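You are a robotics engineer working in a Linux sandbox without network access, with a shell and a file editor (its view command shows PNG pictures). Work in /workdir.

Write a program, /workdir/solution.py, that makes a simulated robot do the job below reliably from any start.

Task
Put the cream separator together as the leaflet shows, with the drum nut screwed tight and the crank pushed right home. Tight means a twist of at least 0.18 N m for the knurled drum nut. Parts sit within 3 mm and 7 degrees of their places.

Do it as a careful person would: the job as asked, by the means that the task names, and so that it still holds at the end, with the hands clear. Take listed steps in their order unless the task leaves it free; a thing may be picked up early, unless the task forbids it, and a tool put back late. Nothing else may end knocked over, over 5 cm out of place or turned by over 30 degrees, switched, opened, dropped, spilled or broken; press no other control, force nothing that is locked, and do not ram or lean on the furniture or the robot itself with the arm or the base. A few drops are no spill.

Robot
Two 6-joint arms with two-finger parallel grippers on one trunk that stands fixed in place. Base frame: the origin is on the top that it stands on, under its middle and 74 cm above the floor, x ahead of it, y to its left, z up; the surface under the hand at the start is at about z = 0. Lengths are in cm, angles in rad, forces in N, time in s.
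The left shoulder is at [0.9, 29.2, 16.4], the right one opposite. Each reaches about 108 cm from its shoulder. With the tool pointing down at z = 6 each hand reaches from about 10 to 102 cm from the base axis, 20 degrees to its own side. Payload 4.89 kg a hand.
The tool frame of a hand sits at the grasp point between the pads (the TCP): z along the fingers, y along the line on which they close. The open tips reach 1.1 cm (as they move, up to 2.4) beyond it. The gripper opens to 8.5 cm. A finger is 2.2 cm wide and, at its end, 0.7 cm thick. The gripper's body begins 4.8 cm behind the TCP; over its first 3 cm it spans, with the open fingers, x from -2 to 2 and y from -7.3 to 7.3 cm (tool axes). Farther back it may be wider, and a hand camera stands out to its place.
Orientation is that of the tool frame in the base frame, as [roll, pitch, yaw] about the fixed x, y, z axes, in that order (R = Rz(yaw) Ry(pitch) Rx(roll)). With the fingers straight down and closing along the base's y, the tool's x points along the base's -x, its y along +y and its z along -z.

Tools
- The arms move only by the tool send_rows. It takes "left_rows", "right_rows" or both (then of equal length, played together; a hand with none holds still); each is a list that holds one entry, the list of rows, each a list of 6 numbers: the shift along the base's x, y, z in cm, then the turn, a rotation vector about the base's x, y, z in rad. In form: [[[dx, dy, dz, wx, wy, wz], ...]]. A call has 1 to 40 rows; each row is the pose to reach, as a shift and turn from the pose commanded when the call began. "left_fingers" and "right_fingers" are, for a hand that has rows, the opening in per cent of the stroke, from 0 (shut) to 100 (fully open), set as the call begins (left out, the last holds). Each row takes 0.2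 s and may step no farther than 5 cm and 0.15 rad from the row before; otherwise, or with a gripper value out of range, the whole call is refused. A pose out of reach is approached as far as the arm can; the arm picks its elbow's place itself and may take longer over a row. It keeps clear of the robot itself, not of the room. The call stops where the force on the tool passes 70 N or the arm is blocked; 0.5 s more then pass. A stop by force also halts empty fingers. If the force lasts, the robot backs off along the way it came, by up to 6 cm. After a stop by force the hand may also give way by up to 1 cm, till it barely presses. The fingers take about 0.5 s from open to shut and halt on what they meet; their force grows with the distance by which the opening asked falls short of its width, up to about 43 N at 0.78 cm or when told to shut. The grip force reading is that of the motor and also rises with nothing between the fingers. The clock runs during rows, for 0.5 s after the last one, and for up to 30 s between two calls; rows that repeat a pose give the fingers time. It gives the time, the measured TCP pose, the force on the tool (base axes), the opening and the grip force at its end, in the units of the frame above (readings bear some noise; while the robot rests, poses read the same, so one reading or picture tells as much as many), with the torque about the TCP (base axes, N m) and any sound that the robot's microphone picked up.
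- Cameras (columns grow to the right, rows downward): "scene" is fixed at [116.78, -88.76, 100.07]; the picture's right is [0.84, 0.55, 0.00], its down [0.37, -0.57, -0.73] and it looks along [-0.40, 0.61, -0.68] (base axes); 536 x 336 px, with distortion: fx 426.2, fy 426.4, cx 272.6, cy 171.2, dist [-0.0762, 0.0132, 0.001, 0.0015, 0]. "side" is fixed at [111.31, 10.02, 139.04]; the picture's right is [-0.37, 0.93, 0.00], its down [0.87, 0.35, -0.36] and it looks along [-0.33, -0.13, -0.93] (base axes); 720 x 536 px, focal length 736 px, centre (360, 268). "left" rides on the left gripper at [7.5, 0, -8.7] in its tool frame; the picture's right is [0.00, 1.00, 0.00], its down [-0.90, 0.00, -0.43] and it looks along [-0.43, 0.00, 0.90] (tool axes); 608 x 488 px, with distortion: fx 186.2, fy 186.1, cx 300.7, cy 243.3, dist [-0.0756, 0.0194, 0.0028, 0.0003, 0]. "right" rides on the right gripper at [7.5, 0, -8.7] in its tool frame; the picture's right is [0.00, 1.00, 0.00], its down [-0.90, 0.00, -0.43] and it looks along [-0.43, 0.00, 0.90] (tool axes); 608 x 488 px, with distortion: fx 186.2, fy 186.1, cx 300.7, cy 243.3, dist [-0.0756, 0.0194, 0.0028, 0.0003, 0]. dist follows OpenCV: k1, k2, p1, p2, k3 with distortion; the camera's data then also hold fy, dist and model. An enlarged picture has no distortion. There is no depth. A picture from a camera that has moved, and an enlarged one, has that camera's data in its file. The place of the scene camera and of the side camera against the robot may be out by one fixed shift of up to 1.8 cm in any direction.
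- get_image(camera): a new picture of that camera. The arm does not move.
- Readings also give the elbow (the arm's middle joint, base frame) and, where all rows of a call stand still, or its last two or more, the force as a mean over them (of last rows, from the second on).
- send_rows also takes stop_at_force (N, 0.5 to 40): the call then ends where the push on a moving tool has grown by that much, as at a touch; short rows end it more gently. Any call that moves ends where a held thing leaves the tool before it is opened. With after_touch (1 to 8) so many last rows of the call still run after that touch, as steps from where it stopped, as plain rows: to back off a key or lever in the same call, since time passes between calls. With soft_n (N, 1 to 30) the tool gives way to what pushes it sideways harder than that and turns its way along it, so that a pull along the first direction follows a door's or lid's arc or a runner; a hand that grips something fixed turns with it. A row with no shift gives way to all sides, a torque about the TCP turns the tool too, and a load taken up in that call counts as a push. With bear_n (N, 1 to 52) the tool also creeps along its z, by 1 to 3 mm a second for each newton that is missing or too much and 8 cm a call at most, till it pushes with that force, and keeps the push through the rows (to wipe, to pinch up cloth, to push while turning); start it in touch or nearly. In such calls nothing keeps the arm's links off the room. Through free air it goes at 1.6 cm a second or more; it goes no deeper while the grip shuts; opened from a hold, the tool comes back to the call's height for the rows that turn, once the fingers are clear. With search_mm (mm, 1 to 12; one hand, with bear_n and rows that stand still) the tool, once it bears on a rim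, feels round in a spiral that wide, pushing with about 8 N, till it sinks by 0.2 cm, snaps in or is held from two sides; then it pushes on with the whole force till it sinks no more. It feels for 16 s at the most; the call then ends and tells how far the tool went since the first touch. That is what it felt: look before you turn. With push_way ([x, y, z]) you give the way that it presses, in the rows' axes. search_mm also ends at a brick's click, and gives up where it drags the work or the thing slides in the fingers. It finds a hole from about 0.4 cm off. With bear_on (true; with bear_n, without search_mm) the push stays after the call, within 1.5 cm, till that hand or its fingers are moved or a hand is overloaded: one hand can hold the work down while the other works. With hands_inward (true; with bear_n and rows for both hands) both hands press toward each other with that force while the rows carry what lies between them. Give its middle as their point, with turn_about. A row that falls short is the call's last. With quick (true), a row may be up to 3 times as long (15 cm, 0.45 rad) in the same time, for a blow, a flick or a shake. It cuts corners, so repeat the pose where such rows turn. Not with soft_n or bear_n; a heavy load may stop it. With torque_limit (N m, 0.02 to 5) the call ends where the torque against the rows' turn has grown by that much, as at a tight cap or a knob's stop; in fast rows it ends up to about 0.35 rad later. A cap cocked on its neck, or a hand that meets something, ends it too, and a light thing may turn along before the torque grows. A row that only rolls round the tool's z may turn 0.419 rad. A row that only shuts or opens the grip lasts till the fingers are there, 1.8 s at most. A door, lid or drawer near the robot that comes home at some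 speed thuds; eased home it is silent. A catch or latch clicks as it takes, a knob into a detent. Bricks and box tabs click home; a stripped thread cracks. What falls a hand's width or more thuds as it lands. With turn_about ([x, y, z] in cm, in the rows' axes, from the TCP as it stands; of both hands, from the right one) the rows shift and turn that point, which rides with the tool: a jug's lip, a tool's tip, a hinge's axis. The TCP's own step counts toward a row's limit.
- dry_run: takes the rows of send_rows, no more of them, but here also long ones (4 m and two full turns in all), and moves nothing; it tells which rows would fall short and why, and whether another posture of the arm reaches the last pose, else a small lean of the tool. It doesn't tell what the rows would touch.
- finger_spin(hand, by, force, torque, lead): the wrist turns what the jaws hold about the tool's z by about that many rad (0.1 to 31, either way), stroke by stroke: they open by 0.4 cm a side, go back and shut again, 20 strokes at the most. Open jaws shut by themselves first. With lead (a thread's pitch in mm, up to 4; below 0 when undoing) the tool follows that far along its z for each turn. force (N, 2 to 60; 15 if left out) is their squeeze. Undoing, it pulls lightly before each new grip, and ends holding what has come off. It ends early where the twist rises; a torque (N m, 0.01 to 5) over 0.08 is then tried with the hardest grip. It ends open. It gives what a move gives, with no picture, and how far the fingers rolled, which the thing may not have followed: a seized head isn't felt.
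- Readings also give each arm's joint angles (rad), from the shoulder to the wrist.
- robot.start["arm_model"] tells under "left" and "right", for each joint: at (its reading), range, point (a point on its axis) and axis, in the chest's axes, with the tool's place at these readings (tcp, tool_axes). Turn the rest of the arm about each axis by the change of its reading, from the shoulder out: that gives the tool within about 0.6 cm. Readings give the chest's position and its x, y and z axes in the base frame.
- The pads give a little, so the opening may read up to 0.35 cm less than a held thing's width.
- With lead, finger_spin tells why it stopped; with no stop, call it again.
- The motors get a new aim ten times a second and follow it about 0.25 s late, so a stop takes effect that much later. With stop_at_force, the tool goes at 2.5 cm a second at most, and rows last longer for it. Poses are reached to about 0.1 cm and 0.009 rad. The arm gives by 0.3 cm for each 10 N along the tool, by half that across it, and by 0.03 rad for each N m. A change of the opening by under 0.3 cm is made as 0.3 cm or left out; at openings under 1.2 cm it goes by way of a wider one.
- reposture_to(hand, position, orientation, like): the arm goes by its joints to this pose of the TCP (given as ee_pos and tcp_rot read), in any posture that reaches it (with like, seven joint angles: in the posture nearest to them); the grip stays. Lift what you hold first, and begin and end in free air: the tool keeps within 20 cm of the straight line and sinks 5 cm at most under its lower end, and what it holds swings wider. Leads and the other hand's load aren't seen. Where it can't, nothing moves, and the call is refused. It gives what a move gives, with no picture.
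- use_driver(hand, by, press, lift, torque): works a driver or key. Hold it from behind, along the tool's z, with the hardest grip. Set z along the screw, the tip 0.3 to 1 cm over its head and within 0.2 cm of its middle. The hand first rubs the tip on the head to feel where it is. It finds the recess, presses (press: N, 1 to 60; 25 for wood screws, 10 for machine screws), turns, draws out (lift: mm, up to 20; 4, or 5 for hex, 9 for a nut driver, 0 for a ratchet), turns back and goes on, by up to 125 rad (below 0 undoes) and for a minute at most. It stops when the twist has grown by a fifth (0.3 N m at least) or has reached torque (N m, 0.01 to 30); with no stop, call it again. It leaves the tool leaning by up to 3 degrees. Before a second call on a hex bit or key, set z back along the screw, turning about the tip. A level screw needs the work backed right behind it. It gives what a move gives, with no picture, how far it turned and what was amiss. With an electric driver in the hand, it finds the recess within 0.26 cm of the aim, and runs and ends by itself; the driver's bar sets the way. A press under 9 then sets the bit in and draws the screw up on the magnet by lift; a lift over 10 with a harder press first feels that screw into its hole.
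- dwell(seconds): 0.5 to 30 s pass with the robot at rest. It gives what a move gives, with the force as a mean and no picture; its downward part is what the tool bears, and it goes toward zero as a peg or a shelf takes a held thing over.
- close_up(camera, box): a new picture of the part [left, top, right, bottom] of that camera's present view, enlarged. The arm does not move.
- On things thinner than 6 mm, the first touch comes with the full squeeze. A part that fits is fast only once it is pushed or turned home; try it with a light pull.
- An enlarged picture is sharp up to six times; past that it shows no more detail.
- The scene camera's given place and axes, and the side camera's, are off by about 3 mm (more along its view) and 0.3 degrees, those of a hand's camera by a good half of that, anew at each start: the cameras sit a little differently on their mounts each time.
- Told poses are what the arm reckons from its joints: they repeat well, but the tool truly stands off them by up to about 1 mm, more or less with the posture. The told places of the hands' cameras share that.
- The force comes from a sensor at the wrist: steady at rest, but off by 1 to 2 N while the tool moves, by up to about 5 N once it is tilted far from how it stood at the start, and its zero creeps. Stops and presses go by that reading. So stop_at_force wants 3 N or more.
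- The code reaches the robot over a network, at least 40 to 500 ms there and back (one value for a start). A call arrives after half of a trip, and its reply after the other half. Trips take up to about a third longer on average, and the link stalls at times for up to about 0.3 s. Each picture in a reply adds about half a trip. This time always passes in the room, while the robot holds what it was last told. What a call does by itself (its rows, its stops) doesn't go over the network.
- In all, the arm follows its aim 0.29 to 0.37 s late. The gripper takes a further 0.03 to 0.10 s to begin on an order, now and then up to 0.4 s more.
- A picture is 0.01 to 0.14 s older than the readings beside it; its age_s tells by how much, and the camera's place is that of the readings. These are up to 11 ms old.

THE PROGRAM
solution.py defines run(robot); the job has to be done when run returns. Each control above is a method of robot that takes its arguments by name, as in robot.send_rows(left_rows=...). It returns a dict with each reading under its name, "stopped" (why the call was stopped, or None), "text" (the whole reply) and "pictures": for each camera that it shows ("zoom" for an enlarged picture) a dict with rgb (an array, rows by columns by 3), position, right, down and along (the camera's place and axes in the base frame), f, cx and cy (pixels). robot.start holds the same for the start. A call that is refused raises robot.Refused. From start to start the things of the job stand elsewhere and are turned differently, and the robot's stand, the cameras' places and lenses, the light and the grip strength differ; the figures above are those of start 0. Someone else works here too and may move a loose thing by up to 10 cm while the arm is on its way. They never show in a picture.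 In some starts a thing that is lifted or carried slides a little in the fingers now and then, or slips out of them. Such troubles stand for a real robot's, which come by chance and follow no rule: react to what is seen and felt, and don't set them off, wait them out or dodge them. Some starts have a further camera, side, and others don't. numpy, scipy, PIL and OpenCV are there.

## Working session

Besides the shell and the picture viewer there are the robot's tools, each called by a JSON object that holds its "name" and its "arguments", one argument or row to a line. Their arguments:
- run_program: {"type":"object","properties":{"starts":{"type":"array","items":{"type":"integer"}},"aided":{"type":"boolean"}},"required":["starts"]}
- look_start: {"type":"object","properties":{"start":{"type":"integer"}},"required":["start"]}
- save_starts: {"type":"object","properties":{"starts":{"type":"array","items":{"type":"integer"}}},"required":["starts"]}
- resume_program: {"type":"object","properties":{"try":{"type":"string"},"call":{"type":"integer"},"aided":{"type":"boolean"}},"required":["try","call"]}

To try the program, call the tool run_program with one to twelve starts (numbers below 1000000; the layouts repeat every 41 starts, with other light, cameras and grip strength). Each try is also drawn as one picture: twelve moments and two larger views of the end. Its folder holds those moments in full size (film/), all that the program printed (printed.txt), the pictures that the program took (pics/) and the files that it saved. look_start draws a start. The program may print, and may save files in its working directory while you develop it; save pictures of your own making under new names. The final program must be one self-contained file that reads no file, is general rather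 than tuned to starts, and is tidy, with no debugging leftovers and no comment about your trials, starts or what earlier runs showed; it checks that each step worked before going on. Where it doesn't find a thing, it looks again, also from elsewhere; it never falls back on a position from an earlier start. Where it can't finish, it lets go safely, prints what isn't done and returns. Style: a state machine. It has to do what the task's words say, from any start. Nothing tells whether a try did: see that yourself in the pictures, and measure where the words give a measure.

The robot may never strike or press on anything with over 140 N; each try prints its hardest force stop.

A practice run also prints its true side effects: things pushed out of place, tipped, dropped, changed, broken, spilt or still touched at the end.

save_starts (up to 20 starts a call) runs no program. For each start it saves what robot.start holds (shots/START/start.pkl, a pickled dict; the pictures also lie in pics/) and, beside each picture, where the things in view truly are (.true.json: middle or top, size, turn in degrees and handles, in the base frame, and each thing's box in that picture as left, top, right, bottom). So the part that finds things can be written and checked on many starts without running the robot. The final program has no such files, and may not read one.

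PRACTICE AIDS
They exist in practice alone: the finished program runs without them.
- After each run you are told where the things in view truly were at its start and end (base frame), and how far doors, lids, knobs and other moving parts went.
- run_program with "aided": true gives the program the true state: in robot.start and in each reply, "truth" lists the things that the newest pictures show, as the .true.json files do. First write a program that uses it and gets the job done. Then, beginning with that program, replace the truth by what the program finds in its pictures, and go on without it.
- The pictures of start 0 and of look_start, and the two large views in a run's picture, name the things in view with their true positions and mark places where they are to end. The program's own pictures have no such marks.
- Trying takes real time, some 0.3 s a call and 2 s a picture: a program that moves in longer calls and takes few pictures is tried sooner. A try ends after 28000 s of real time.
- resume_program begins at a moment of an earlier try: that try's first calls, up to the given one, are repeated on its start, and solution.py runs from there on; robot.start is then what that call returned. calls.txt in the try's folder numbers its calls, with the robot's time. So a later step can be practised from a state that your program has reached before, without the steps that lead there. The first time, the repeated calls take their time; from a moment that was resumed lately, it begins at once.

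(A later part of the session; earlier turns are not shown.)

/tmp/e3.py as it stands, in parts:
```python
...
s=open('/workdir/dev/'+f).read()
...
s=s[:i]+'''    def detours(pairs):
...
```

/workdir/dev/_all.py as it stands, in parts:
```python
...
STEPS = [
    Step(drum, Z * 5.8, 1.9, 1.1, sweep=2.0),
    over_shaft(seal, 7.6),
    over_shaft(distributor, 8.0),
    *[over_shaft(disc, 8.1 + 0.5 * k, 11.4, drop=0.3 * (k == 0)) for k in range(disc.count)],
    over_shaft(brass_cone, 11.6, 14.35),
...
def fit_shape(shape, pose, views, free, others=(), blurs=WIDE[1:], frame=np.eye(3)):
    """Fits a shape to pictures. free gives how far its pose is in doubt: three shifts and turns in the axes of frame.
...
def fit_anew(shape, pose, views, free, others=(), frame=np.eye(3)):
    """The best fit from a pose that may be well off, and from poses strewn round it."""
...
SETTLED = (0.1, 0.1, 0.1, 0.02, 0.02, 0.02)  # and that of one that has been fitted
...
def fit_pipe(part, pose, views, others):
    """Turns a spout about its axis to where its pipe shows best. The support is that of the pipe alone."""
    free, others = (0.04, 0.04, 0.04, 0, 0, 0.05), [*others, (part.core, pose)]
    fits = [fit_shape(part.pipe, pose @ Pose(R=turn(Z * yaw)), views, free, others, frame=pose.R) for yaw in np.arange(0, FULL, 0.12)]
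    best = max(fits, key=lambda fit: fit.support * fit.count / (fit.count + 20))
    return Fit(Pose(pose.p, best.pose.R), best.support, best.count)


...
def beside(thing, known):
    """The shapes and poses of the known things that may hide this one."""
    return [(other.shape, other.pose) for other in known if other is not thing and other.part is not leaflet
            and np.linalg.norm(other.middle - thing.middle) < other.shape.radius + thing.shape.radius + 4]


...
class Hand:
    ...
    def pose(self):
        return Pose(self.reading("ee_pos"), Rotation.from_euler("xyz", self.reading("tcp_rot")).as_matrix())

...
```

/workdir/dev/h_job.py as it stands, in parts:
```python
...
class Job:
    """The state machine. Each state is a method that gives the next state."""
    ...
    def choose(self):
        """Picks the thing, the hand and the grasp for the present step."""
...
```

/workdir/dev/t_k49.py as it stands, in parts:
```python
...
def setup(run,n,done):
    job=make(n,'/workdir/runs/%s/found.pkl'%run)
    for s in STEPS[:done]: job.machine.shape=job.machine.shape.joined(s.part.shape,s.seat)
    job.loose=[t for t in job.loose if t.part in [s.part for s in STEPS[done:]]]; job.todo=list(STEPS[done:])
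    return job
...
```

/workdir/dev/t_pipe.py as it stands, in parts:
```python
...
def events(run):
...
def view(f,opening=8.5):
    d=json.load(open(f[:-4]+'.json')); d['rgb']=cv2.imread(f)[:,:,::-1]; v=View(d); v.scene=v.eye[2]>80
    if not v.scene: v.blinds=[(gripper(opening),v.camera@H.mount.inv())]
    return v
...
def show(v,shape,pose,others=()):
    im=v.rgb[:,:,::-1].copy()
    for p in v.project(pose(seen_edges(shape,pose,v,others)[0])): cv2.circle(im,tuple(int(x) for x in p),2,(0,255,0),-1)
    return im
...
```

```bash
cd /workdir/dev; sed -n 1,330p h_job.py
```

```text
# --------------------------------------------------------------- the job

State = enum.Enum("State", "SURVEY CHOOSE APPROACH TIP DRAG GRIP CARRY SET_DOWN AIM INSERT TIGHTEN SLIDE_ON RELEASE "
                           "PUSH_HOME CHECK INSPECT HUNT SEARCH FIND_STAND FOLLOW_LEAFLET STEP_BACK POUR REVIEW FINISH END")

SIDES = {"left": 1, "right": -1}
AREAS = {"left": np.array([(16, -3), (82, 58)]), "right": np.array([(16, -60), (82, 3)])}
SEEN = 0.33  # the share of a part's edges that a close look must confirm
TRIES = 24  # for each step
TIGHT = 0.22  # N m
THREAD = 1.5  # mm a turn
FIXTURE_ROUNDS = ((0.25, np.arange(-7.5, 8, 1.5)), (0.2, np.arange(-40, 41, 2)))
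TIPPED = 0.15  # rad, of the seal on its pedestal


def raised(ring):
    """The level pose that a seal takes as its highest point is pinched, once it is tipped on its pedestal."""
    high = level(heading(-ring.axis)) * (ring.tilt > TIPPED)
    return upright(np.r_[(ring.p - 0.1 * high)[:2], 2.4], heading(high))


class Job:
    """The state machine. Each state is a method that gives the next state."""

    def __init__(self, robot):
        self.link = Link(robot)
        self.hands = [Hand(self.link, side) for side in ("right", "left")]
        self.hand, self.onlooker = self.hands[0], Onlooker(self.link)
        self.fixtures, self.loose = [], []
        self.machine = None  # the stand with what has been put on it
        self.bench = None  # two corners (x, y) of what is known to be bench
        self.todo = list(STEPS)
        self.tries, self.searches, self.misses, self.pours, self.reviews = 0, 0, 0, 0, 0
        self.shunned, self.dragged = [], []  # poses of the tool that failed, and directions in which the part was dragged
        self.target, self.plan = None, None
        self.spot = None  # where the part was last known to be
        self.stand_sought = False  # in this try
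        self.brushed = False  # whether an upper arm may have pushed the leaflet aside since it was last seen
        self.tight = False
        self.shifted = []  # parts that have left their places again

    def run(self):
        state = State.SURVEY
        while state is not State.END:
            try:
                state = getattr(self, state.name.lower())()
            except self.link.robot.Refused as refusal:
                print("The robot refused a call:", refusal)
                state = State.END if state is State.FINISH else State.FINISH

    # ---- helpers

    @property
    def step(self):
        return self.todo[0]

    @property
    def way(self):
        """The direction from which the present part comes to its place."""
        return self.machine.pose.R @ self.step.way

    @property
    def drop(self):
        """How far short of its place the held part is let go."""
        return self.step.drop + self.plan.grip.drop

    @property
    def known(self):
        return [thing for thing in [*self.fixtures, self.machine, *self.loose] if thing]

    def space(self, hand=None, without=None):
        """The room round a hand, with one thing left out."""
        hand = hand or self.hand
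        other = self.hands[hand is self.hands[0]]
        return Space(hand, other.arm, other.joints if hand is self.hand else other.arm.solve(self.parking(other)),
                     [thing for thing in self.known if thing is not without])

    def travel(self, goal, opening=None, joints=None):
        """Takes the working hand to a pose by a clear way. Tells whether it got there."""
        hand, space = self.hand, self.space()
        legs = plan_route(space, goal, opening, joints)
        if legs is None:
            return False
        hand.move(*legs, step=3.0 if hand.held else 4.5, opening=opening)
        self.brushed |= space.arm_room(hand.joints)[1] > 0.8
        return np.linalg.norm(hand.pose.p - goal.p) < 1 and np.linalg.norm(rotvec_of(goal.R @ hand.pose.R.T)) < 0.1

    def parking(self, hand):
        return pointing_down((29, 29 * SIDES[hand.side], 60))

    def use(self, hand):
        """Parks the working hand, if it is another, and works with this one from now on."""
        if hand is not self.hand:
            self.travel(self.parking(self.hand))
            if self.machine:
                self.machine.pose = self.machine.pose.shifted(hand.bias - self.hand.bias)
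            self.hand = hand

    def overlook(self, shift=(0, 0)):
        """Pictures of the working hand's half of the bench, from two places."""
        hand, side, sights = self.hand, SIDES[self.hand.side], []
        for x, y, middle in ((57, 32, 30), (53, 9, 13)):
            places = [pointing_down((x + shift[0] - back, (y + shift[1] - back) * side, 42)) for back in (0, 3, 6, 9)]
            postures = [self.space().posture(place, []) or (None, np.inf) for place in places]
            if self.travel(places[np.argmin([max(cost, 0.3) for _, cost in postures])], 8.5):
                sights.append([hand.look([[x + a, middle * side + y + b, 0] for a in (-15.5, 15.5) for b in (-18, 18)], 0)
                               for x in (33.5, 64) for y in (-17.5, 17.5)])
        return sights

    def look_round(self, points, height):
        """Pictures of these points from three sides, with the hand as little over this height as there is room for."""
        middle, views = (points.min(axis=0) + points.max(axis=0)) / 2 * [1, 1, 0], []
        if not self.hand.held:
            self.use(min(self.hands, key=lambda hand: abs(np.linalg.norm(middle - hand.arm.points[0]) - 50) - 25 * (hand is self.hand)))
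        hand, space = self.hand, self.space()
        body = np.vstack([gripper(8.5).points[::7], *([hand.hold(hand.held.shape.hull)] if hand.held else [])])
        inward = unit((hand.arm.points[0] - middle) * [1, 1, 0])
        for side in np.array([-2, 0, 2]) * np.sign(-wrap(hand.pose.yaw - np.pi) + 1e-6):
            for back, rise, more in itertools.product((0, 8, -8, 16), (0, 4, 9, 15), (0, -0.5, 0.5)):
                place = pointing_down(middle + back * inward + Z * (height + rise), side + more)
                posture = space.room(place(body)) > 1.5 and space.posture(place, [])
                if posture and self.travel(place, None if hand.held else 8.5, posture[0]):
                    views.append(hand.look(points))
                    break
        return views

    def find_leaflet(self, shift=(0, 0)):
        """Looks down on the leaflet's easel, which stands close to both upper arms."""
        if self.travel(pointing_down((33 + shift[0], (8 + shift[1]) * SIDES[self.hand.side], 52)), 8.5):
            view = TopView([self.hand.look([(x, y, 0) for x in (0, 45) for y in (-32, 48)], 0)])
            return find([leaflet], [([view], np.array([(18, -20), (48, 30)]))], (), FIXTURE_ROUNDS)
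        return []

    def onlook(self, point, *others):
        """What the scene camera shows round a point near the machine. others are shapes and poses that may hide it."""
        return self.onlooker.look(point, self.machine, [blind for hand in self.hands for blind in hand.blinds], others)

    def calibrate_camera(self, hand):
        """Looks at the bare stand from all round to learn how a hand's camera sits. Gives its pose, if it shows."""
        self.use(hand)
        views = []
        for height, yaw in ((27, -2), (15, -2), (15, 0), (27, 0), (27, 2), (15, 2)):
            if self.travel(pointing_down(self.machine.pose.p + Z * height, yaw), 8.5):
                views.append(hand.look(self.machine.points, 0.5))
        self.machine.pose, hand.correction = calibrate(STAND, self.machine.pose, views)
        return fit_shape(STAND, self.machine.pose, views, np.zeros(6)).support > SEEN * 0.7 and self.machine.pose

    def missing(self):
        """The parts that are still to be put on and whose places aren't known."""
        wanted = [step.part for step in self.todo]
        for thing in self.loose:
            if thing.part in wanted:
                wanted.remove(thing.part)
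        return wanted

    def tell(self, news):
        print(f"{self.link.last['clock']:.0f} s, {self.step.part.name}: {news}")

    def retry(self, why, state=State.CHOOSE):
        """Begins the step anew with empty fingers."""
        self.tell(why)
        self.hand.held, self.tries, self.stand_sought = None, self.tries + 1, False
        return state if self.tries < TRIES else State.FINISH

    def mislaid(self, why, spot):
        """Begins the step anew with a look round the spot where the part was; from near its place it may have slid home."""
        self.spot = spot
        near = np.linalg.norm((spot - self.machine.pose(self.step.seat.p))[:2]) < 6
        return self.retry(why, State.INSPECT if near else State.HUNT)

    def holds(self):
        """Whether the fingers still stand as wide as the part."""
        hand, grip = self.hand, self.plan.grip
        if hand.slipped:
            hand.slipped = False
            hand.fingers(grip.ask)
        return abs(hand.opening - grip.width) < 0.3

    def lost(self, in_the_air=True):
        """What to do when the fingers no longer hold the part as they took it."""
        hand = self.hand
        if in_the_air and hand.opening > self.plan.grip.ask + 0.15:
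            return State.SET_DOWN
        spot = hand.load(self.step.part.shape.middle)
        self.let_go(4)
        return self.mislaid("it has left the fingers", spot)

    def follow_machine(self, views, *others):
        """Fits the machine's pose to pictures in which others may hide it. Tells whether they leave no need to seek it.

        The loose parts at its top have play; so that this doesn't add up, a small shift of theirs doesn't count.
        """
        fit = fit_shape(self.machine.shape, self.machine.pose, views, (0.25, 0.25, 0.03, 0, 0, 0.01), others)
        play = 0.45 * bool(self.todo and self.step.seat.p[2] > SHAFT_TOP)
        if fit.support > SEEN * 0.7 and np.linalg.norm(fit.pose.p - self.machine.pose.p) > play:
            self.machine.pose = self.machine.pose.toward(fit.pose, min(fit.count / 150, 1) ** 2)
        return fit.support > SEEN * 0.7 or fit.count < 60 or self.stand_sought

    def engaged(self, thing):
        """Whether a thing has got hold of its place on the machine, or is just about to."""
        step, pose = self.step, self.machine.pose.inv() @ thing.pose
        out = (pose.p - step.seat.p) @ step.way
        return (out < step.mouth - 0.1 and np.linalg.norm(pose.p - step.seat.p - out * step.way) < 0.5
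                and pose.tilt < 0.25 and (not thing.part.period or abs(wrap(pose.yaw - step.seat.yaw)) < 0.3))

    def handling(self, thing):
        """A search for the ways to bring this thing to its place; the working hand's space comes first in it."""
        spaces = [self.space(hand, thing) for hand in sorted(self.hands, key=lambda hand: hand is not self.hand)]
        return Handling(spaces, self.step, self.machine.pose, thing.pose.R, free_spots(spaces[0], thing, self.bench))

    def best_grasp(self, thing, hands=1, grips=None):
        """The best way to take a thing with the working hand, or with either of two; its cost is that of the whole way."""
        sunk = thing.sunk(self.fixtures, 0.2)
        thing.pose = thing.pose.shifted(Z * sunk * (0 < sunk < 0.45))
        search, grips = self.handling(thing), grips or thing.part.grips
        if self.on_pedestal(thing):
            thing, grips = Thing(seal, raised(thing.pose)), RAISED_WALL if thing.pose.tilt > TIPPED else grips
        for rank, space in enumerate(search.spaces[:hands]):
            search.take(space, thing, grips, 0.5 * rank, shunned=self.shunned)
        plan = search.solve()
        if plan:
            plan.cost = search.cost
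        return plan

    def best_set_down(self):
        """Where to put the held thing down so that the next grasp gets further; else, where to put it down at all."""
        hand, grip = self.hand, self.plan.grip
        search, shape = self.handling(Thing(self.step.part, hand.load)), self.step.part.shape
        search.put(search.spaces[0], grip, hand.hold)
        poses = [resting(shape, turn(Z * yaw) @ DOWN @ hand.hold.R, 1.0) for yaw in np.arange(8) * FULL / 8]
        poses = [pose.shifted(spot - pose(shape.middle) * [1, 1, 0]) for pose in poses for spot, _ in search.spots]
        return search.solve() or search.aside or plan_release(search.spaces[0], grip, hand.hold, poses, 3 * Z, hand.joints)

    def on_pedestal(self, thing):
        return thing.part is seal and any(fixture.part is pedestal and np.linalg.norm(thing.middle - fixture.middle) < 1.6
                                          for fixture in self.fixtures)

    def measure(self, thing):
        """Looks closely at a thing under the hand and notes its pose. Tells whether it is there."""
        hand, space = self.hand, self.space(without=thing)
        others = beside(thing, self.known)
        views, spin = [hand.look(thing.pose(thing.part.outline), 1.2)], 0.1 * bool(thing.part.period)
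        fit = fit_anew(thing.shape, thing.pose, views, (0.5, 0.5, 0.1, 0.1, 0.1, spin), others, thing.pose.R)
        if fit.count < 60:
            fit = Fit(thing.pose)
        elif fit.support < SEEN * 0.7:
            return False
        levels = [*space.floor(fit.pose(thing.shape.hull)), 1.7 if thing.part in (seal, disc, brass_cone) else 0.0]
        rest = min(levels, key=lambda height: abs(height - fit.pose.p[2]))
        tilt = max(fit.pose.tilt, thing.pose.tilt * self.on_pedestal(thing))
        if tilt < 0.2 and abs(rest - fit.pose.p[2]) < 0.4 and not thing.part.pipe:
            pivot = fit.pose(Z * 7 * (thing.part is stopper))  # of the stopper, little but the handle shows
            flat, ray = fit.pose.turned(swing(fit.pose.axis, Z), pivot), pivot - views[0].eye
            flat = flat.shifted(ray * (rest - flat.p[2]) / ray[2])
            level_fit = fit_shape(thing.shape, flat, views, (0.2, 0.2, 0.02, 0, 0, spin), others)
            if level_fit.support > max(fit.support - (0.2 if thing.part is stopper else 0.07), SEEN):
                thing.pose = level_fit.pose
                return True
        for yaw in (1.2, -1.2, 0.6, -0.6):
            aside = hand.pose.turned(turn(Z * yaw), thing.middle)
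            joints = hand.arm.solve(aside, hand.joints)
            if joints is not None and abs(joints[5] - hand.joints[5]) < 2 and self.travel(aside, joints=joints):
                views.append(hand.look(fit.pose(thing.part.outline), 1.0))
                break
        fit = max((fit_anew(thing.shape, pose, views, (0.4, 0.4, 0.4, 0.1, 0.1, spin), others, pose.R)
                   for pose in (fit.pose, Pose(fit.pose.p, thing.pose.R))), key=lambda fit: fit.support)
        if thing.part.pipe:
            fit = fit_shape(thing.shape, fit_pipe(thing.part, fit.pose, views, others).pose, views, SETTLED, others)
        thing.pose = fit.pose
        return fit.support > SEEN

    def recheck(self, sights):
        """Follows the known loose things that have been shifted a little, and forgets those that are gone."""
        for thing in list(self.loose):
            views = [view for view in itertools.chain(*sights) if view.shows(view.project(thing.pose(thing.shape.hull))).all()]
            fit = fit_shape(thing.shape, thing.pose, views, (0.03, 0.03, 0.03, 0.01, 0.01, 0.01), beside(thing, self.known), (0.07,))
            if fit.count > 60 and fit.support < SEEN * 0.8:
                if settle(thing, views, self.known, WIDE[:4]).support < SEEN * 1.2:
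                    self.loose.remove(thing)

    def gather(self, part, sights, area):
        """Looks for a part in an area, however it lies, and makes sure of it from close by. Tells whether it is there."""
        found = locate(part, sights, area, self.known)[:3] if sights else []
        for thing in found:
            if thing.support > SEEN * 0.6:
                self.loose.append(thing)
                views, spot = self.look_round(thing.points, thing.top + 5), thing.middle
                self.loose.remove(thing)
                rivals = [settle(other, views, self.known) for other in found if np.linalg.norm(other.middle - spot) < 2.5]
                best = max(rivals, key=lambda rival: rival.support)
                if best.support > SEEN:
                    self.loose.append(best)
                    return True
        return False

    def stand_off(self, plan, thing, distance):
        """Takes the open hand to where its finger tips are this far short of the thing."""
        out = plan.grip.way_out(plan.tool)
        inside = (thing.points @ out).max() - (plan.tool(gripper(plan.grip.open).hull) @ out).min()
        return self.travel(plan.tool.shifted(out * (min(inside, 3.5) + distance)), plan.grip.open, plan.joints)

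    def reach_for(self, plan, thing):
        """Brings the open fingers round a thing. Tells whether they got there."""
        hand, out = self.hand, plan.grip.way_out(plan.tool)
        if not self.stand_off(plan, thing, 1.0):
            return False
        for force in (4.0, 5.0):
            hand.creep(plan.tool, out, force=force)
            if np.linalg.norm(hand.pose.p - plan.tool.p) < 0.2:
                return True
        hand.move(hand.pose.shifted(out * 3), step=1.5)
        return False

    def poke(self, thing, grips, stroke, force):
        """Sets the shut fingers by a thing, as one of grips tells, and takes them through the shifts of a stroke.

        Gives how far they got.
        """
        hand, space = self.hand, self.space(without=thing)
        plans = filter(None, (plan_grasp(space, thing, tool, grip) for _, tool, grip in grasps(thing, grips)))
        plan = min(plans, key=lambda plan: plan.cost, default=None)
        if plan is None or not self.reach_for(plan, thing):
            return np.zeros(3)
        hand.play([plan.tool.shifted(shift) for shift in stroke], stop_at_force=force)
        reached = hand.pose.p - plan.tool.p
        hand.move(hand.pose.shifted(0.3 * (Z - unit(stroke[-1]) * [1, 1, 0])), hand.pose.shifted(Z * 3), step=1.5)
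        return reached
```

```bash
cd /workdir/dev; cat t_pipe4.py; cat t_pipe.py; sed -n 240,350p f_find.py
```

```text
from t_pipe2 import *
from t_k49 import setup
for run,n in (('046_start79',79),('046_start91',91),('046_start89',89),('046_start93',93),('046_start87',87)):
    ev=events(run); e=[e for e in ev if e['state']=='APPROACH' and e['part']=='steel spout'][0]
    J=setup(run,n,[s.part for s in STEPS].index(steel_spout)); t0=time.time()
    assert J.choose() is State.APPROACH; t=J.target; y0=t.pose.yaw; vs=iter([view(p) for p in e['pics']]*2); J.hand.look=lambda *a:next(vs)
    s=J.approach(); print(run,len(e['pics']),s,np.degrees(wrap(t.pose.yaw-y0)).round(),t.pose.p.round(2),round(t.pose.tilt,3),J.plan.cost,J.log,round(time.time()-t0))
J=setup('046_start89',89,len(STEPS)-1); J.hand=h=J.hands[1]; t=J.loose[0]
def pose(p,yaw,tilt):
    R=turn(-Y*np.radians(tilt)); R0=Pose(R=R); return Pose(p,turn(Z*(np.radians(yaw)-R0.yaw))@R)
t.pose=pose([44.49,-6.01,1.13],-61,72.8); J.choose(); print(J.plan.cost)
def m(t): t.pose=pose([44.49,-5.94,1.15],-62,72.1); return True
J.measure=m; print(J.approach(),J.plan.cost); J.tell('x'); print(J.next_step())
import os; os.environ['OMP_NUM_THREADS']='1'; os.environ['OPENBLAS_NUM_THREADS']='1'
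from t_plan import *
import re,glob,json
def events(run):
    R='/workdir/runs/'+run
    calls=[int(l.split()[0]) for l in open(R+'/calls.txt') if 'close_up' in l]
    pics=sorted(glob.glob(R+'/pics/*_zoom.png'),key=lambda f:int(f.split('/')[-1].split('_')[0]))
    assert len(calls)==len(pics),(run,len(calls),len(pics))
    ev=[]
    for l in open(R+'/log.txt'):
        m=re.match(r'([A-Z_]+) (.*?) ?(left|right) t=\d+ c(\d+)',l)
        if m: ev.append(dict(state=m[1],part=m[2],hand=m[3],c=int(m[4]),lines=[]))
        elif ev: ev[-1]['lines'].append(l)
    for e,n in zip(ev,ev[1:]+[dict(c=10**9)]): e['pics']=[p for c,p in zip(calls,pics) if e['c']<c<=n['c']]
    return ev
H=Job(Fake(0)).hands[0]
def view(f,opening=8.5):
    d=json.load(open(f[:-4]+'.json')); d['rgb']=cv2.imread(f)[:,:,::-1]; v=View(d); v.scene=v.eye[2]>80
    if not v.scene: v.blinds=[(gripper(opening),v.camera@H.mount.inv())]
    return v
def fits(e,name):
    for l in e['lines']:
        m=re.match(r' +fit %s s([\d.]+) n(\d+) d\[.*?\] -> \[(.*?)\] y(-?\d+) t([\d.]+)'%name,l)
        if m: yield float(m[1]),upright(np.array(eval(m[3])),np.radians(float(m[4]))),float(m[5])
def profile(part,pose,views):
    pipe=Shape(*part.shape.pieces[1:]); out=[]
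    for yaw in np.arange(0,FULL,0.15):
        f=fit_shape(pipe,pose@Pose(R=turn(Z*yaw)),views,(0.04,0.04,0.04,0,0,0.05),[(part.core,pose)],(0.25,0.12,0.06),pose.R)
        out.append(f)
    return out
def show(v,shape,pose,others=()):
    im=v.rgb[:,:,::-1].copy()
    for p in v.project(pose(seen_edges(shape,pose,v,others)[0])): cv2.circle(im,tuple(int(x) for x in p),2,(0,255,0),-1)
    return im
def one(a):
    run,part=a[0],(steel_spout,cream_spout)[a[1]]
    try: ev=events(run)
    except Exception as x: return None
    for e in ev:
        if e['state']=='APPROACH' and e['part']==part.name and e['pics']:
            F=list(fits(e,part.name))
            if not F or F[0][2]>8: continue
            vs=[view(p) for p in e['pics'][:1]]; t0=time.time()
            pose=fit_shape(part.core,F[0][1],vs,(.2,.2,.1,.05,.05,0)).pose
            P=sorted(profile(part,pose,vs),key=lambda f:-f.support*f.count/(f.count+20)); b=P[0]
            r=next(f for f in P if abs(wrap(f.pose.yaw-b.pose.yaw))>.4)
            s='%s %s off %4.0f best %.2f n%3d | rival %4.0f %.2f n%3d  %.1fs'%(run,part.name[:5],np.degrees(wrap(b.pose.yaw-F[0][1].yaw)),b.support,b.count,np.degrees(wrap(r.pose.yaw-b.pose.yaw)),r.support,r.count,time.time()-t0)
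            im=show(vs[0],part.shape,b.pose); cv2.putText(im,run,(5,30),0,1,(0,255,255),2); cv2.imwrite('/tmp/pp_%d_%s.jpg'%(a[1],run),im)
            return s
if __name__=='__main__':
    runs=[r.split('/')[-1] for r in sorted(glob.glob('/workdir/runs/04[2456]_*'))]
    for s in Pool(2).imap(one,[(r,k) for k in map(int,sys.argv[1:]) for r in runs]):
        if s: print(s,flush=True)
        return set(map(tuple, np.floor(self.points[:, :2] / 0.7).astype(int).tolist()))


def best_turn(part, pose, views):
    """The pose turned about its axis to where the part's edges show best."""
    turned = [pose @ Pose(R=turn(Z * yaw)) for yaw in np.arange(0, part.period, 0.1)]
    return max(turned, key=lambda p: np.nansum([view.scores(part.shape, p, p.p[:1], p.p[1:2]) for view in views]))


def fit_pipe(part, pose, views, others):
    """Turns a spout about its axis to where its pipe shows best. The support is that of the pipe alone."""
    free, others = (0.04, 0.04, 0.04, 0, 0, 0.05), [*others, (part.core, pose)]
    fits = [fit_shape(part.pipe, pose @ Pose(R=turn(Z * yaw)), views, free, others, frame=pose.R) for yaw in np.arange(0, FULL, 0.12)]
    best = max(fits, key=lambda fit: fit.support * fit.count / (fit.count + 20))
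    return Fit(Pose(pose.p, best.pose.R), best.support, best.count)


def refine(part, pose, views, free=ANY_WAY):
    """Fits a pose that the scan has found."""
    if part.core:
        pose = best_turn(part, fit_shape(part.core, pose, views, (0.4, 0.4, 0.1, 0, 0, 0), blurs=(0.25, 0.12)).pose, views)
    if part in FIXTURES or part is stand:
        pose, free = Pose(pose.p * [1, 1, 0], pose.R), (0.4, 0.4, 0.03, 0, 0, 0.03)
    fit = fit_shape(part.shape, pose, views, free, blurs=(0.3, 0.15, 0.07))
    return Thing(part, fit.pose, fit.support * (stands_out(part.shape, fit.pose, views) if part in FIXTURES else 1))


def candidates(wanted, views, area, taken, yaws):
    """What in an area may be one of the wanted things (one entry for each), as they are wont to lie."""
    found = []
    for part in dict.fromkeys(wanted):
        axes = [turn(Z * yaw) for yaw in np.radians(yaws)] if part in FIXTURES else turns(part, part.tilts)
        levels = LEVELS[:1 if part in FIXTURES or part is stand else 3 if part in (seal, disc, brass_cone) else 2]
        poses = [pose for pose in scan(part, views, area, axes, levels) if colour_fits(part, pose, views)]
        found += [refine(part, pose, views) for pose in poses[:2 * wanted.count(part) + 3 + len(yaws) // 8]]
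    for holder in [thing.pose(HOLDER) for thing in taken if thing.part is tray and stopper in wanted]:
        if (area[0] < holder[:2]).all() and (holder[:2] < area[1]).all():
            pose = best_turn(stopper, Pose(holder), views)
            found.append(refine(stopper, pose, views, (0.2, 0.2, 0.02, 0.02, 0.02, 0.15)))
    return found


def best_of(things, wanted, taken, support):
    """The best-supported of these things that are wanted and leave room for each other and for those taken."""
    wanted, chosen = list(wanted), []
    covered = [thing.footprint() for thing in taken if thing.part not in FIXTURES]
    for thing in sorted(things, key=lambda thing: -thing.support):
        ground = thing.footprint()
        if (thing.part in wanted and thing.support > support and -0.8 < thing.bottom < 4
                and all(len(ground & other) < 0.45 * min(len(ground), len(other)) for other in covered)):
            wanted.remove(thing.part)
            chosen.append(thing)
            covered += [] if thing.part in FIXTURES else [ground]
    return chosen


def find(wanted, sights, taken=(), rounds=((0.5, ()), (0.33, ()))):
    """Looks for the wanted things in sights (pairs of views and an area), each round in what is still unexplained.

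    A round gives the support that a thing needs and, for fixtures, their headings.
    """
    wanted, found = list(wanted), []
    for support, yaws in rounds:
        known = [thing for thing in [*taken, *found] if thing.part not in FLAT]
        seen = [thing for views, area in sights if wanted
                for thing in candidates(wanted, [view.without(known) for view in views], area, taken, yaws)]
        for thing in best_of(seen, wanted, known, support):
            wanted.remove(thing.part)
            found.append(thing)
    return found


def beside(thing, known):
    """The shapes and poses of the known things that may hide this one."""
    return [(other.shape, other.pose) for other in known if other is not thing and other.part is not leaflet
            and np.linalg.norm(other.middle - thing.middle) < other.shape.radius + thing.shape.radius + 4]


def settle(thing, views, known, blurs=None):
    """Fits a thing that may lie any way. Its support counts for less where the known things hide much of it."""
    views = [view for view in views if view.shows(view.project([thing.middle]), 0)[0]]
    task = thing.shape, thing.pose, views, ANY_WAY, beside(thing, known)
    fit = fit_shape(*task, blurs) if blurs else fit_anew(*task)
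    if thing.part.pipe and fit.support > 0.25:
        fit = fit_shape(thing.shape, fit_pipe(thing.part, fit.pose, views, task[-1]).pose, views, SETTLED, task[-1], blurs or WIDE[1:])
    whole = fit_shape(thing.shape, fit.pose, views, np.zeros(6), (), WIDE[-1:])
    thing.pose, thing.support = fit.pose, fit.support * min(1.3 * fit.count / max(whole.count, 1), 1)
    if thing.part in REVERSIBLE and thing.pose.tilt > np.pi / 2:
        thing.pose = thing.pose.turned(turn(thing.pose.R[:, 0] * np.pi), thing.middle)
    twin = any(other is not thing and np.linalg.norm(other.middle - thing.middle) < 0.4 for other in known if other.part not in FLAT)
    stem = thing.pose(np.outer(np.arange(0.6, 7, 0.05), Z))
    pierces = thing.part is stopper and any(other.shape.distance(other.pose, stem).min() < 0 for other in known if other.part is stand)
    if twin or pierces or thing.sunk(known, 1.0) > 0.6 or not colour_fits(thing.part, thing.pose, views):
        thing.support = 0.0
    return thing


def locate(part, sights, area, known):
    """Where in an area a part may be, lying any way up and perhaps on the known things; best first.

    Each of sights is a list of pictures taken from one place.
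    """
    reach, frame = part.shape.radius, (2 * part.shape.radius + 3) * AROUND
    tops = [TopView(sight, 0.0, area + frame) for sight in sights]
    found = candidates([part], [top.without([thing for thing in known if thing.part not in FLAT]) for top in tops], area, known, ())
    under = np.vstack([np.c_[area, (0, 0)], *[thing.points for thing in known if thing.part not in (leaflet, tub)]])
    under = under[((under[:, :2] >= area[0]) & (under[:, :2] <= area[1])).all(axis=1)]
    for levels in np.arange(32).reshape(-1, 4) * 0.85:
        high = under[under[:, 2] >= levels[0], :2]
        if len(high):
            region = np.array([np.maximum(high.min(axis=0) - reach, area[0]), np.minimum(high.max(axis=0) + reach, area[1])])
```

```bash
cd /workdir/dev; cat > t_pipe5.py <<'E'
from t_pipe2 import *
from t_k49 import setup
import sys
mod=sys.modules[Job.__module__]
out=[]
for run,n in (('046_start91',91),('046_start87',87),('046_start89',89),('046_start93',93)):
    ev=events(run); e=[e for e in ev if e['state']=='APPROACH' and e['part']=='steel spout'][0]
    print(run,[l.strip()[:150] for l in e['lines']][:8])
    J=setup(run,n,[s.part for s in STEPS].index(steel_spout))
    J.choose(); t=J.target; vs=[view(p) for p in e['pics']]
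    others=beside(t,J.known)
    fit=fit_anew(t.shape,t.pose,vs,(0.4,0.4,0.4,0.1,0.1,0.1),others,t.pose.R)
    pf=fit_pipe(t.part,fit.pose,vs,others)
    f2=fit_shape(t.shape,pf.pose,vs,SETTLED,others)
    core=fit_shape(t.part.core,f2.pose,vs,np.zeros(6),others)
    print(run,len(vs),'first',round(fit.support,2),fit.count,'pipe',round(pf.support,2),pf.count,'final',round(f2.support,2),f2.count,f2.pose.p.round(2),round(f2.pose.tilt,3),'core',round(core.support,2),core.count)
    cv2.imwrite('/tmp/q_%d.jpg'%n,show(vs[0],t.shape,f2.pose)); out.append('/tmp/q_%d.jpg'%n)
E
python3 t_pipe5.py; python3 ut.py /tmp/q.png 2 0.8 /tmp/q_91.jpg /tmp/q_87.jpg /tmp/q_89.jpg /tmp/q_93.jpg
```

```text
046_start91 ['c320  {left_fingers: 100.0} -> [74.53, 40.75, 10.82] w8.52 F[1.1, -0.2, 0.8] T[0.03, 0.14, -0.01]', 'fit steel spout s0.56 n505 d[0.11, 0.03, 0.16] -> [73.55, 40.06, 0.69] y18 t7.3  #138', 'fit steel spout s0.25 n480 d[0.35, 0.23, -0.02] -> [73.95, 40.33, 0.78] y21 t0.0  #139', 'fit steel spout s0.57 n1012 d[-0.06, 0.0, -0.04] -> [73.49, 40.07, 0.65] y20 t7.4  #140', 'fit steel spout s0.57 n1010 d[-0.05, 0.0, -0.04] -> [73.49, 40.07, 0.65] y13 t7.3  #141', 'plan left cost 0.60 lean 7 [74.14, 40.55, 6.88] j [-0.2, 0.6, 1.4, 2.0, 1.5, 0.7] cpu 2.0']
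046_start91 2 first 0.58 1010 pipe 0.33 55 final 0.62 960 [73.47 40.01  0.54] 0.126 core 0.55 907
046_start87 ['c377  {left_fingers: 100.0} -> [63.62, 39.92, 11.33] w8.51 F[0.8, -0.2, 0.6] T[0.03, 0.09, 0.04]', 'fit steel spout s0.49 n501 d[0.31, -0.13, 0.11] -> [63.97, 39.87, 1.03] y85 t0.0  #158', 'fit steel spout s0.26 n503 d[0.04, -0.03, 0.01] -> [63.97, 39.91, 0.81] y85 t0.0  #159', 'fit steel spout s0.46 n994 d[-0.1, 0.01, -0.06] -> [63.87, 39.88, 0.97] y85 t0.4  #160', 'fit steel spout s0.46 n982 d[-0.1, 0.0, -0.06] -> [63.87, 39.88, 0.98] y76 t0.4  #161', 'plan left cost 0.48 lean 0 [63.82, 39.87, 7.26] j [-0.2, 0.4, 1.9, 2.3, 1.6, 2.4] cpu 12.9']
046_start87 2 first 0.26 968 pipe 0.52 53 final 0.29 927 [63.87 39.75  0.83] 0.007 core 0.26 882
046_start89 ['c305  {left_fingers: 100.0} -> [72.09, 38.6, 11.34] w8.53 F[-0.1, 0.3, 0.7] T[-0.05, -0.04, 0.01]', 'fit steel spout s0.65 n491 d[0.19, -0.19, 0.1] -> [72.33, 38.44, 1.04] y6 t0.1  #136', 'fit steel spout s0.32 n490 d[-0.02, -0.06, 0.02] -> [72.34, 38.47, 0.82] y7 t0.0  #137', 'fit steel spout s0.61 n984 d[0.02, 0.02, -0.06] -> [72.35, 38.47, 0.99] y6 t0.2  #138', 'fit steel spout s0.61 n984 d[0.02, 0.02, -0.06] -> [72.35, 38.47, 0.99] y6 t0.2  #139', 'plan left cost 0.43 lean 0 [72.36, 38.45, 7.27] j [-0.1, 0.5, 1.6, 2.1, 1.6, 2.6] cpu 2.2']
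046_start89 2 first 0.42 996 pipe 0.52 51 final 0.45 963 [72.44 38.41  0.91] 0.01 core 0.36 911
046_start93 ['c348  {left_fingers: 100.0} -> [66.61, 43.5, 11.21] w8.53 F[-0.4, -0.1, 0.4] T[0.04, -0.05, 0.03]  the left upper arm leant on something, up to 4 N', 'fit steel spout s0.58 n500 d[-0.1, 0.1, 0.14] -> [66.59, 43.67, 1.0] y31 t0.1  #144', 'fit steel spout s0.48 n498 d[0.01, 0.04, 0.13] -> [66.58, 43.64, 0.93] y30 t0.0  #145', 'c350  {} -> [69.88, 41.95, 11.24] w8.53 F[-0.9, -0.6, 0.4] T[0.08, -0.11, 0.01]  the left upper arm leant on something, up to 4 N', 'fit steel spout s0.55 n972 d[-0.03, -0.06, -0.04] -> [66.56, 43.62, 0.96] y34 t0.2  #146', 'fit steel spout s0.55 n972 d[-0.03, -0.06, -0.04] -> [66.56, 43.62, 0.96] y34 t0.2  #147', 'plan left cost 3.04 lean 0 [66.55, 43.64, 7.25] j [-0.3, 0.4, 1.8, 2.2, 1.6, -2.5] cpu 2.6']
046_start93 2 first 0.42 965 pipe 0.69 65 final 0.39 932 [66.39 43.6   0.78] 0.027 core 0.33 869
```

```bash
cd /workdir/dev; sed -n 330,600p h_job.py
```

```text
    def let_go(self, distance, first=0 * Z):
        """Opens the fingers and draws them off, after a first shift."""
        hand, grip = self.hand, self.plan.grip
        hand.fingers(grip.open)
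        hand.held, free = None, hand.pose.shifted(first)
        hand.move([free, free.shifted(grip.way_out(free) * distance)], step=2.0)

    # ---- states

    def survey(self):
        """Finds the stand, learns both cameras' places on it, and finds all other things."""
        right, left = self.hands
        self.use(left)
        for shift in ((0, 0), (-6, -5), (5, 6)):
            self.fixtures, sights = self.fixtures or self.find_leaflet(shift), {}
            for hand in (left, right):
                self.use(hand)
                sights[hand] = self.overlook(shift)
            middle = [TopView(views[-1]) for views in sights.values() if views]
            found = find([stand], [(middle, np.array([(30, -20), (75, 32)]))], self.fixtures, [(SEEN / 2, ())])
            self.machine = found[0] if found else None
            by_left = found and self.calibrate_camera(left)
            if by_left and self.calibrate_camera(right):
                left.bias = by_left.p - self.machine.pose.p
                break
            left.correction = right.correction = Pose()
        else:
            return State.FINISH
        for hand in self.hands:
            for view in itertools.chain(*sights[hand]):
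                view.camera = view.camera @ hand.correction
        halves = {hand: [TopView(views) for views in sights[hand]] for hand in self.hands}
        for part, hand, area, rounds in ((mat, left, [(35, 15), (70, 55)], FIXTURE_ROUNDS),
                                         (tray, right, [(25, -50), (55, -10)], FIXTURE_ROUNDS),
                                         (tub, left, [(10, 40), (50, 80)], [(0.1, FIXTURE_ROUNDS[0][1])])):
            self.fixtures += find([part], [(halves[hand], np.array(area))], self.fixtures, rounds)
        self.fixtures += [Thing(pedestal, thing.pose) for thing in self.fixtures if thing.part is tray]
        self.loose = find(self.missing(), [(halves[hand], AREAS[hand.side]) for hand in self.hands], self.known)
        for hand in self.hands:
            for part in self.missing():
                self.gather(part, sights[hand], AREAS[hand.side])
        under = np.vstack([thing.points[:, :2] for thing in self.known if thing.part is not tub])
        self.bench = np.array([under.min(axis=0) - [0, 4], under.max(axis=0) + [0, 4]])
        return State.CHOOSE

    def choose(self):
        """Picks the thing, the hand and the grasp for the present step."""
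        things = [thing for thing in self.loose if thing.part is self.step.part]
        if self.brushed:
            return State.FOLLOW_LEAFLET
        if not things:
            return State.SEARCH
        on_machine = [thing for thing in things if self.machine.shape.distance(self.machine.pose, thing.points[::5]).min() < 0.6]
        things, options = on_machine or things, []
        if self.step.part is crank and self.engaged(things[0]):
            self.loose.remove(things[0])
            return State.PUSH_HOME
        for thing in sorted(things, key=lambda thing: thing.pose.tilt + 0.01 * np.linalg.norm(thing.middle - self.machine.middle)):
            plan = self.best_grasp(thing, hands=2)
            options += [(thing, plan)] if plan else []
            if plan and plan.cost < 2:
                break
        if not options:
            self.target = things[0]
            return State.STEP_BACK if on_machine and self.step.part is milk_float and self.pours < 3 else State.DRAG
        self.target, self.plan = min(options, key=lambda option: option[1].cost)
        self.use(self.plan.hand)
        return State.APPROACH

    def approach(self):
        """Goes over the thing, looks whether and just how it lies there, and plans the grasp anew."""
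        thing, plan, axes = self.target, self.plan, self.target.pose.R
        if not self.stand_off(plan, thing, 3.5):
            self.shunned.append(plan.tool)
            return self.retry("no way to it", State.CHOOSE if len(self.shunned) % 3 else State.DRAG)
        if not self.measure(thing):
            self.loose.remove(thing)
            return self.mislaid("it isn't where it was", thing.middle)
        self.plan = self.best_grasp(thing)
        if thing.part.period and self.plan and self.plan.cost > plan.cost + 4 and np.linalg.norm(rotvec_of(axes @ thing.pose.R.T)) < 0.05:
            thing.pose = thing.pose.turned(axes @ thing.pose.R.T, thing.middle)  # no more than the fit's doubt
            self.plan = self.best_grasp(thing) or self.plan
        if self.on_pedestal(thing) and (self.plan is None or thing.pose.tilt < TIPPED):
            self.shunned += [plan.tool] * bool(self.tries)
            return State.TIP
        return State.GRIP if self.plan else self.retry("no way to take it")

    def tip(self):
        """Nudges the seal's rim off its pedestal and presses it down, so that the far side rises and a finger fits inside."""
        hand, ring = self.hand, self.target
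        ring.pose = upright(np.r_[ring.pose.p[:2], LEVELS[2]])
        pinch = self.best_grasp(ring)
        if pinch is None:
            return self.retry("no way to take it")
        high = pinch.tool(Z * tip_reach(0.5) + X * 1.1 * np.sign(-pinch.tool.R[2, 0])) - ring.pose.p
        ring.pose = upright(ring.pose.p, heading(-high))
        out, shares = ring.pose.R[:, 0], np.arange(1, 13)[:, None] / 12
        nudged = self.poke(ring, BEHIND_RIM, 1.2 * out * shares, 4.0)
        ring.pose = ring.pose.shifted(out * max(nudged @ out - 0.3, 0))
        if not self.poke(ring, ON_RIM, 0.25 * out * shares ** 3 - 0.82 * Z * shares, 11.0).any():
            self.shunned.append(pinch.tool)
            return self.retry("no way to tip it")
        ring.pose = ring.pose.turned(turn(np.cross(Z, out) * 0.28))
        self.plan, self.tries = pinch, self.tries + 1
        return State.APPROACH if self.tries < TRIES else State.FINISH

    def drag(self):
        """Drags a thing that the fingers can't get round toward free ground."""
        thing = self.target
        options = filter(None, [plan_drag(self.space(hand, thing), thing, self.bench, self.dragged) for hand in self.hands])
        plan, way = min(options, key=lambda option: option[0].cost + (option[0].hand is not self.hand), default=(None, None))
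        if plan:
            self.use(plan.hand)
            self.dragged.append(way)
            if self.travel(plan.tool.shifted(Z * 2.5), 0.0, plan.joints):
                hand = self.hand
                hand.creep(plan.tool.shifted(-Z * 0.8), Z, force=3.0)
                hand.play([hand.pose.shifted(way * 0.4 * (i + 1)) for i in range(10)], bear_n=4, soft_n=8)
                hand.move(hand.pose.shifted(Z * 4), step=1.5)
        self.loose.remove(thing)
        return self.mislaid("there is no room to take it", thing.middle)

    def grip(self):
        """Takes the thing and lifts it clear."""
        hand, thing, plan = self.hand, self.target, self.plan
        self.loose.remove(thing)
        reached = self.reach_for(plan, thing)
        if reached:
            for opening in np.linspace(plan.grip.open, plan.grip.ask, plan.grip.stages + 1)[1:]:
                hand.fingers(opening)
        if not reached or not self.holds():
            if reached:
                self.let_go(4)
            self.loose.append(thing)
            self.shunned.append(plan.tool)
            return self.retry("the fingers missed it", State.CHOOSE if len(self.shunned) % 3 else State.DRAG)
        hand.held, hand.hold = thing, hand.pose.inv() @ plan.tool @ plan.hold
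        if thing.part is nut and self.engaged(thing):
            return State.TIGHTEN
        hand.move(hand.pose.shifted(Z * 2.5), step=1.0)
        if not self.holds():
            return self.lost(in_the_air=False)
        return State.POUR if plan.grip is TO_POUR else State.CARRY

    def carry(self):
        """Brings the part before its place, if it can go there as it is held. It stays low till it is by the machine."""
        hand, step, space = self.hand, self.step, self.space()
        plan = plan_seating(space, self.plan.grip, hand.hold, step, self.machine.pose, hand.joints)
        if plan is None:
            return State.SET_DOWN
        self.plan = plan
        goal = plan.tool.shifted(self.way * (step.travel - self.drop + 0.5))
        foot = plan_foot(space, goal, plan.joints)
        if foot:
            self.travel(foot.tool, joints=foot.joints)
        arrived = self.holds() and self.travel(goal, joints=plan.joints)
        if not self.holds():
            return self.lost()
        return State.AIM if arrived else State.SET_DOWN

    def set_down(self):
        """Puts the part on a free spot, to take it anew. One that has slid out of its grip goes down by feel."""
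        hand, thing = self.hand, self.hand.held
        plan = self.best_set_down()
        if plan is None:
            return State.FINISH
        self.travel(plan.tool.shifted(Z * (2 if self.holds() else 5)), joints=plan.joints)
        aimed, sure = plan.tool @ hand.hold, self.holds()
        if hand.opening < plan.grip.ask + 0.15:
            return self.lost()
        sure = sure and self.see_load()
        goal = aimed @ hand.hold.inv() if sure else plan.tool
        hand.creep(goal.shifted((hand.pose.p - goal.p) * [1, 1, 0] - Z * 1.2), Z, [1.2], force=3.0)
        thing.pose, self.spot = hand.load, hand.load(thing.shape.middle)
        sure = sure and self.holds() and thing.part.at_rest(thing.pose.R)
        self.let_go(5)
        self.loose += [thing] if sure else []
        self.shunned += [self.plan.tool] * (self.tries > 2)
        blocked, self.misses = self.misses >= 3, 0
        return self.retry("put down to be taken anew", State.HUNT if not sure else State.INSPECT if blocked else State.CHOOSE)

    def see_load(self, views=()):
        """Looks how the held thing sits in the fingers. Tells whether it shows there."""
        hand, thing, others = self.hand, self.hand.held, [(self.machine.shape, self.machine.pose)]
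        views, best = [hand.look(hand.load(thing.shape.hull), 0.9), *views], Fit(hand.load)
        tool, pads = hand.pose, hand.pose(Z * (tip_reach(hand.opening) - 0.5))
        for shift, angle in [(0, 0), (0.6, 0), (0, 0.2), (0, -0.2), (1.2, 0), (0.6, 0.4), (0.6, -0.4)]:
            start = hand.load.shifted(-Z * shift).turned(turn(tool.R[:, 1] * angle), pads)
            fit = fit_shape(thing.shape, start, views, (0.3, 0.1, 0.2, 0.04, 0.1, 0.06), others, frame=tool.R)
            best = fit if fit.support > best.support + 0.03 else best
            if best.support > SEEN * 1.5:
                break
        hand.hold = tool.inv() @ best.pose
        return best.support > SEEN * 0.8

    def aim(self):
        """Looks at the part and the machine, and sets the part right before its place."""
        hand, step, machine = self.hand, self.step, self.machine
        top = machine.points[np.linalg.norm(machine.points - hand.load.p, axis=1) < 16]
        if not self.follow_machine([hand.look(top, 0.5)], (hand.held.shape, hand.load)):
            return State.FIND_STAND
        seen = self.see_load(self.onlook(hand.load.p - 2 * self.way, (hand.held.shape, hand.load)))
        if not self.holds() or not seen:
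            return self.lost()
        seat = machine.pose @ step.seat.shifted(step.way * self.drop)
        spin = heading(seat.R.T @ hand.load.R[:, 0])
        spin -= wrap(spin, step.part.period) if step.part.period else 0.0
        goal = seat @ Pose(R=turn(Z * spin)) @ hand.hold.inv()
        if np.linalg.norm(rotvec_of(goal.R @ self.plan.tool.R.T)) > 0.15:
            return State.CARRY
        self.plan.tool = goal
        return State.INSERT

    def short(self):
        """How far the held part is from where it is to be let go."""
        return float((self.hand.load.p - (self.plan.tool @ self.hand.hold).p) @ self.way)

    def insert(self):
        """Lowers the part by feel, and presses it home."""
        hand, step, way = self.hand, self.step, self.way
        goal = self.plan.tool.shifted(-way * 0.25)
        hand.creep(goal, way, [step.mouth - self.drop + 0.25])
        if not self.holds():
            return self.lost(in_the_air=False)
        if step.part is drum and 0.3 < self.short() < 1.6:
            self.turn_onto_spindle()
        elif self.short() > 0.3:
            hand.bear(-way, 8, search_mm=3)
            if self.short() > 0.3 and self.holds():
                hand.creep(goal.shifted(hand.pose.p - goal.p - way * ((hand.pose.p - goal.p) @ way)), way, force=6.0)
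            elif step.seat.p[2] > SHAFT_TOP:  # feeling round drags the loose parts under it aside
                hand.move(hand.pose.shifted(0.7 * (goal.p - hand.pose.p) * [1, 1, 0]), step=0.3)
        if not self.holds():
            return self.lost(in_the_air=False)
        if self.short() > 0.3:
            hand.move(hand.pose.shifted(way * (step.travel - self.drop - self.short())), step=1.5)
            if not self.holds():
                return self.lost(in_the_air=False)
            self.misses += 1
            self.tell("it doesn't go on")
            return State.AIM if self.misses < 3 else State.SET_DOWN
        if step.press:
            hand.bear(-way, step.press)
        return {nut: State.TIGHTEN, crank: State.SLIDE_ON}.get(step.part, State.RELEASE)

    def slide_on(self):
        """Slides the crank on as far as leaves room to open the fingers, so that it doesn't sag off its shaft."""
        hand, way, space, load = self.hand, self.way, self.space(), self.plan.tool @ self.hand.hold
        for more in (1.1, 0.8, 0.4, 0):
            plan = plan_release(space, self.plan.grip, hand.hold, [load.shifted(-way * more)], way * 0.5, hand.joints)
            if plan and plan.cost < self.plan.cost + 1:
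                break
        hand.move(hand.pose.shifted(-way * (self.short() + more)), step=0.3, stop_at_force=6.0)
        return State.RELEASE

    def turn_onto_spindle(self):
        """Turns the drum bottom under a light push till its square socket drops onto the spindle."""
        hand = self.hand
        for _ in range(6):
            start = hand.pose
            hand.play([start.turned(turn(-Z * 0.04 * (i + 1))) for i in range(8)], bear_n=5, torque_limit=0.1)
            if self.short() < 0.65 or not self.holds():
                break
        hand.move(hand.pose.turned(turn(Z * 0.05)))
        hand.bear(-Z, 8)

    def resists(self):
        """Turns the nut on slowly, in the hardest grip. Tells whether it resists as a tight one does."""
        hand = self.hand
        hand.move(hand.pose.turned(turn(Z * max(hand.joints[5] + 1 - hand.arm.high[5], 0))))
```

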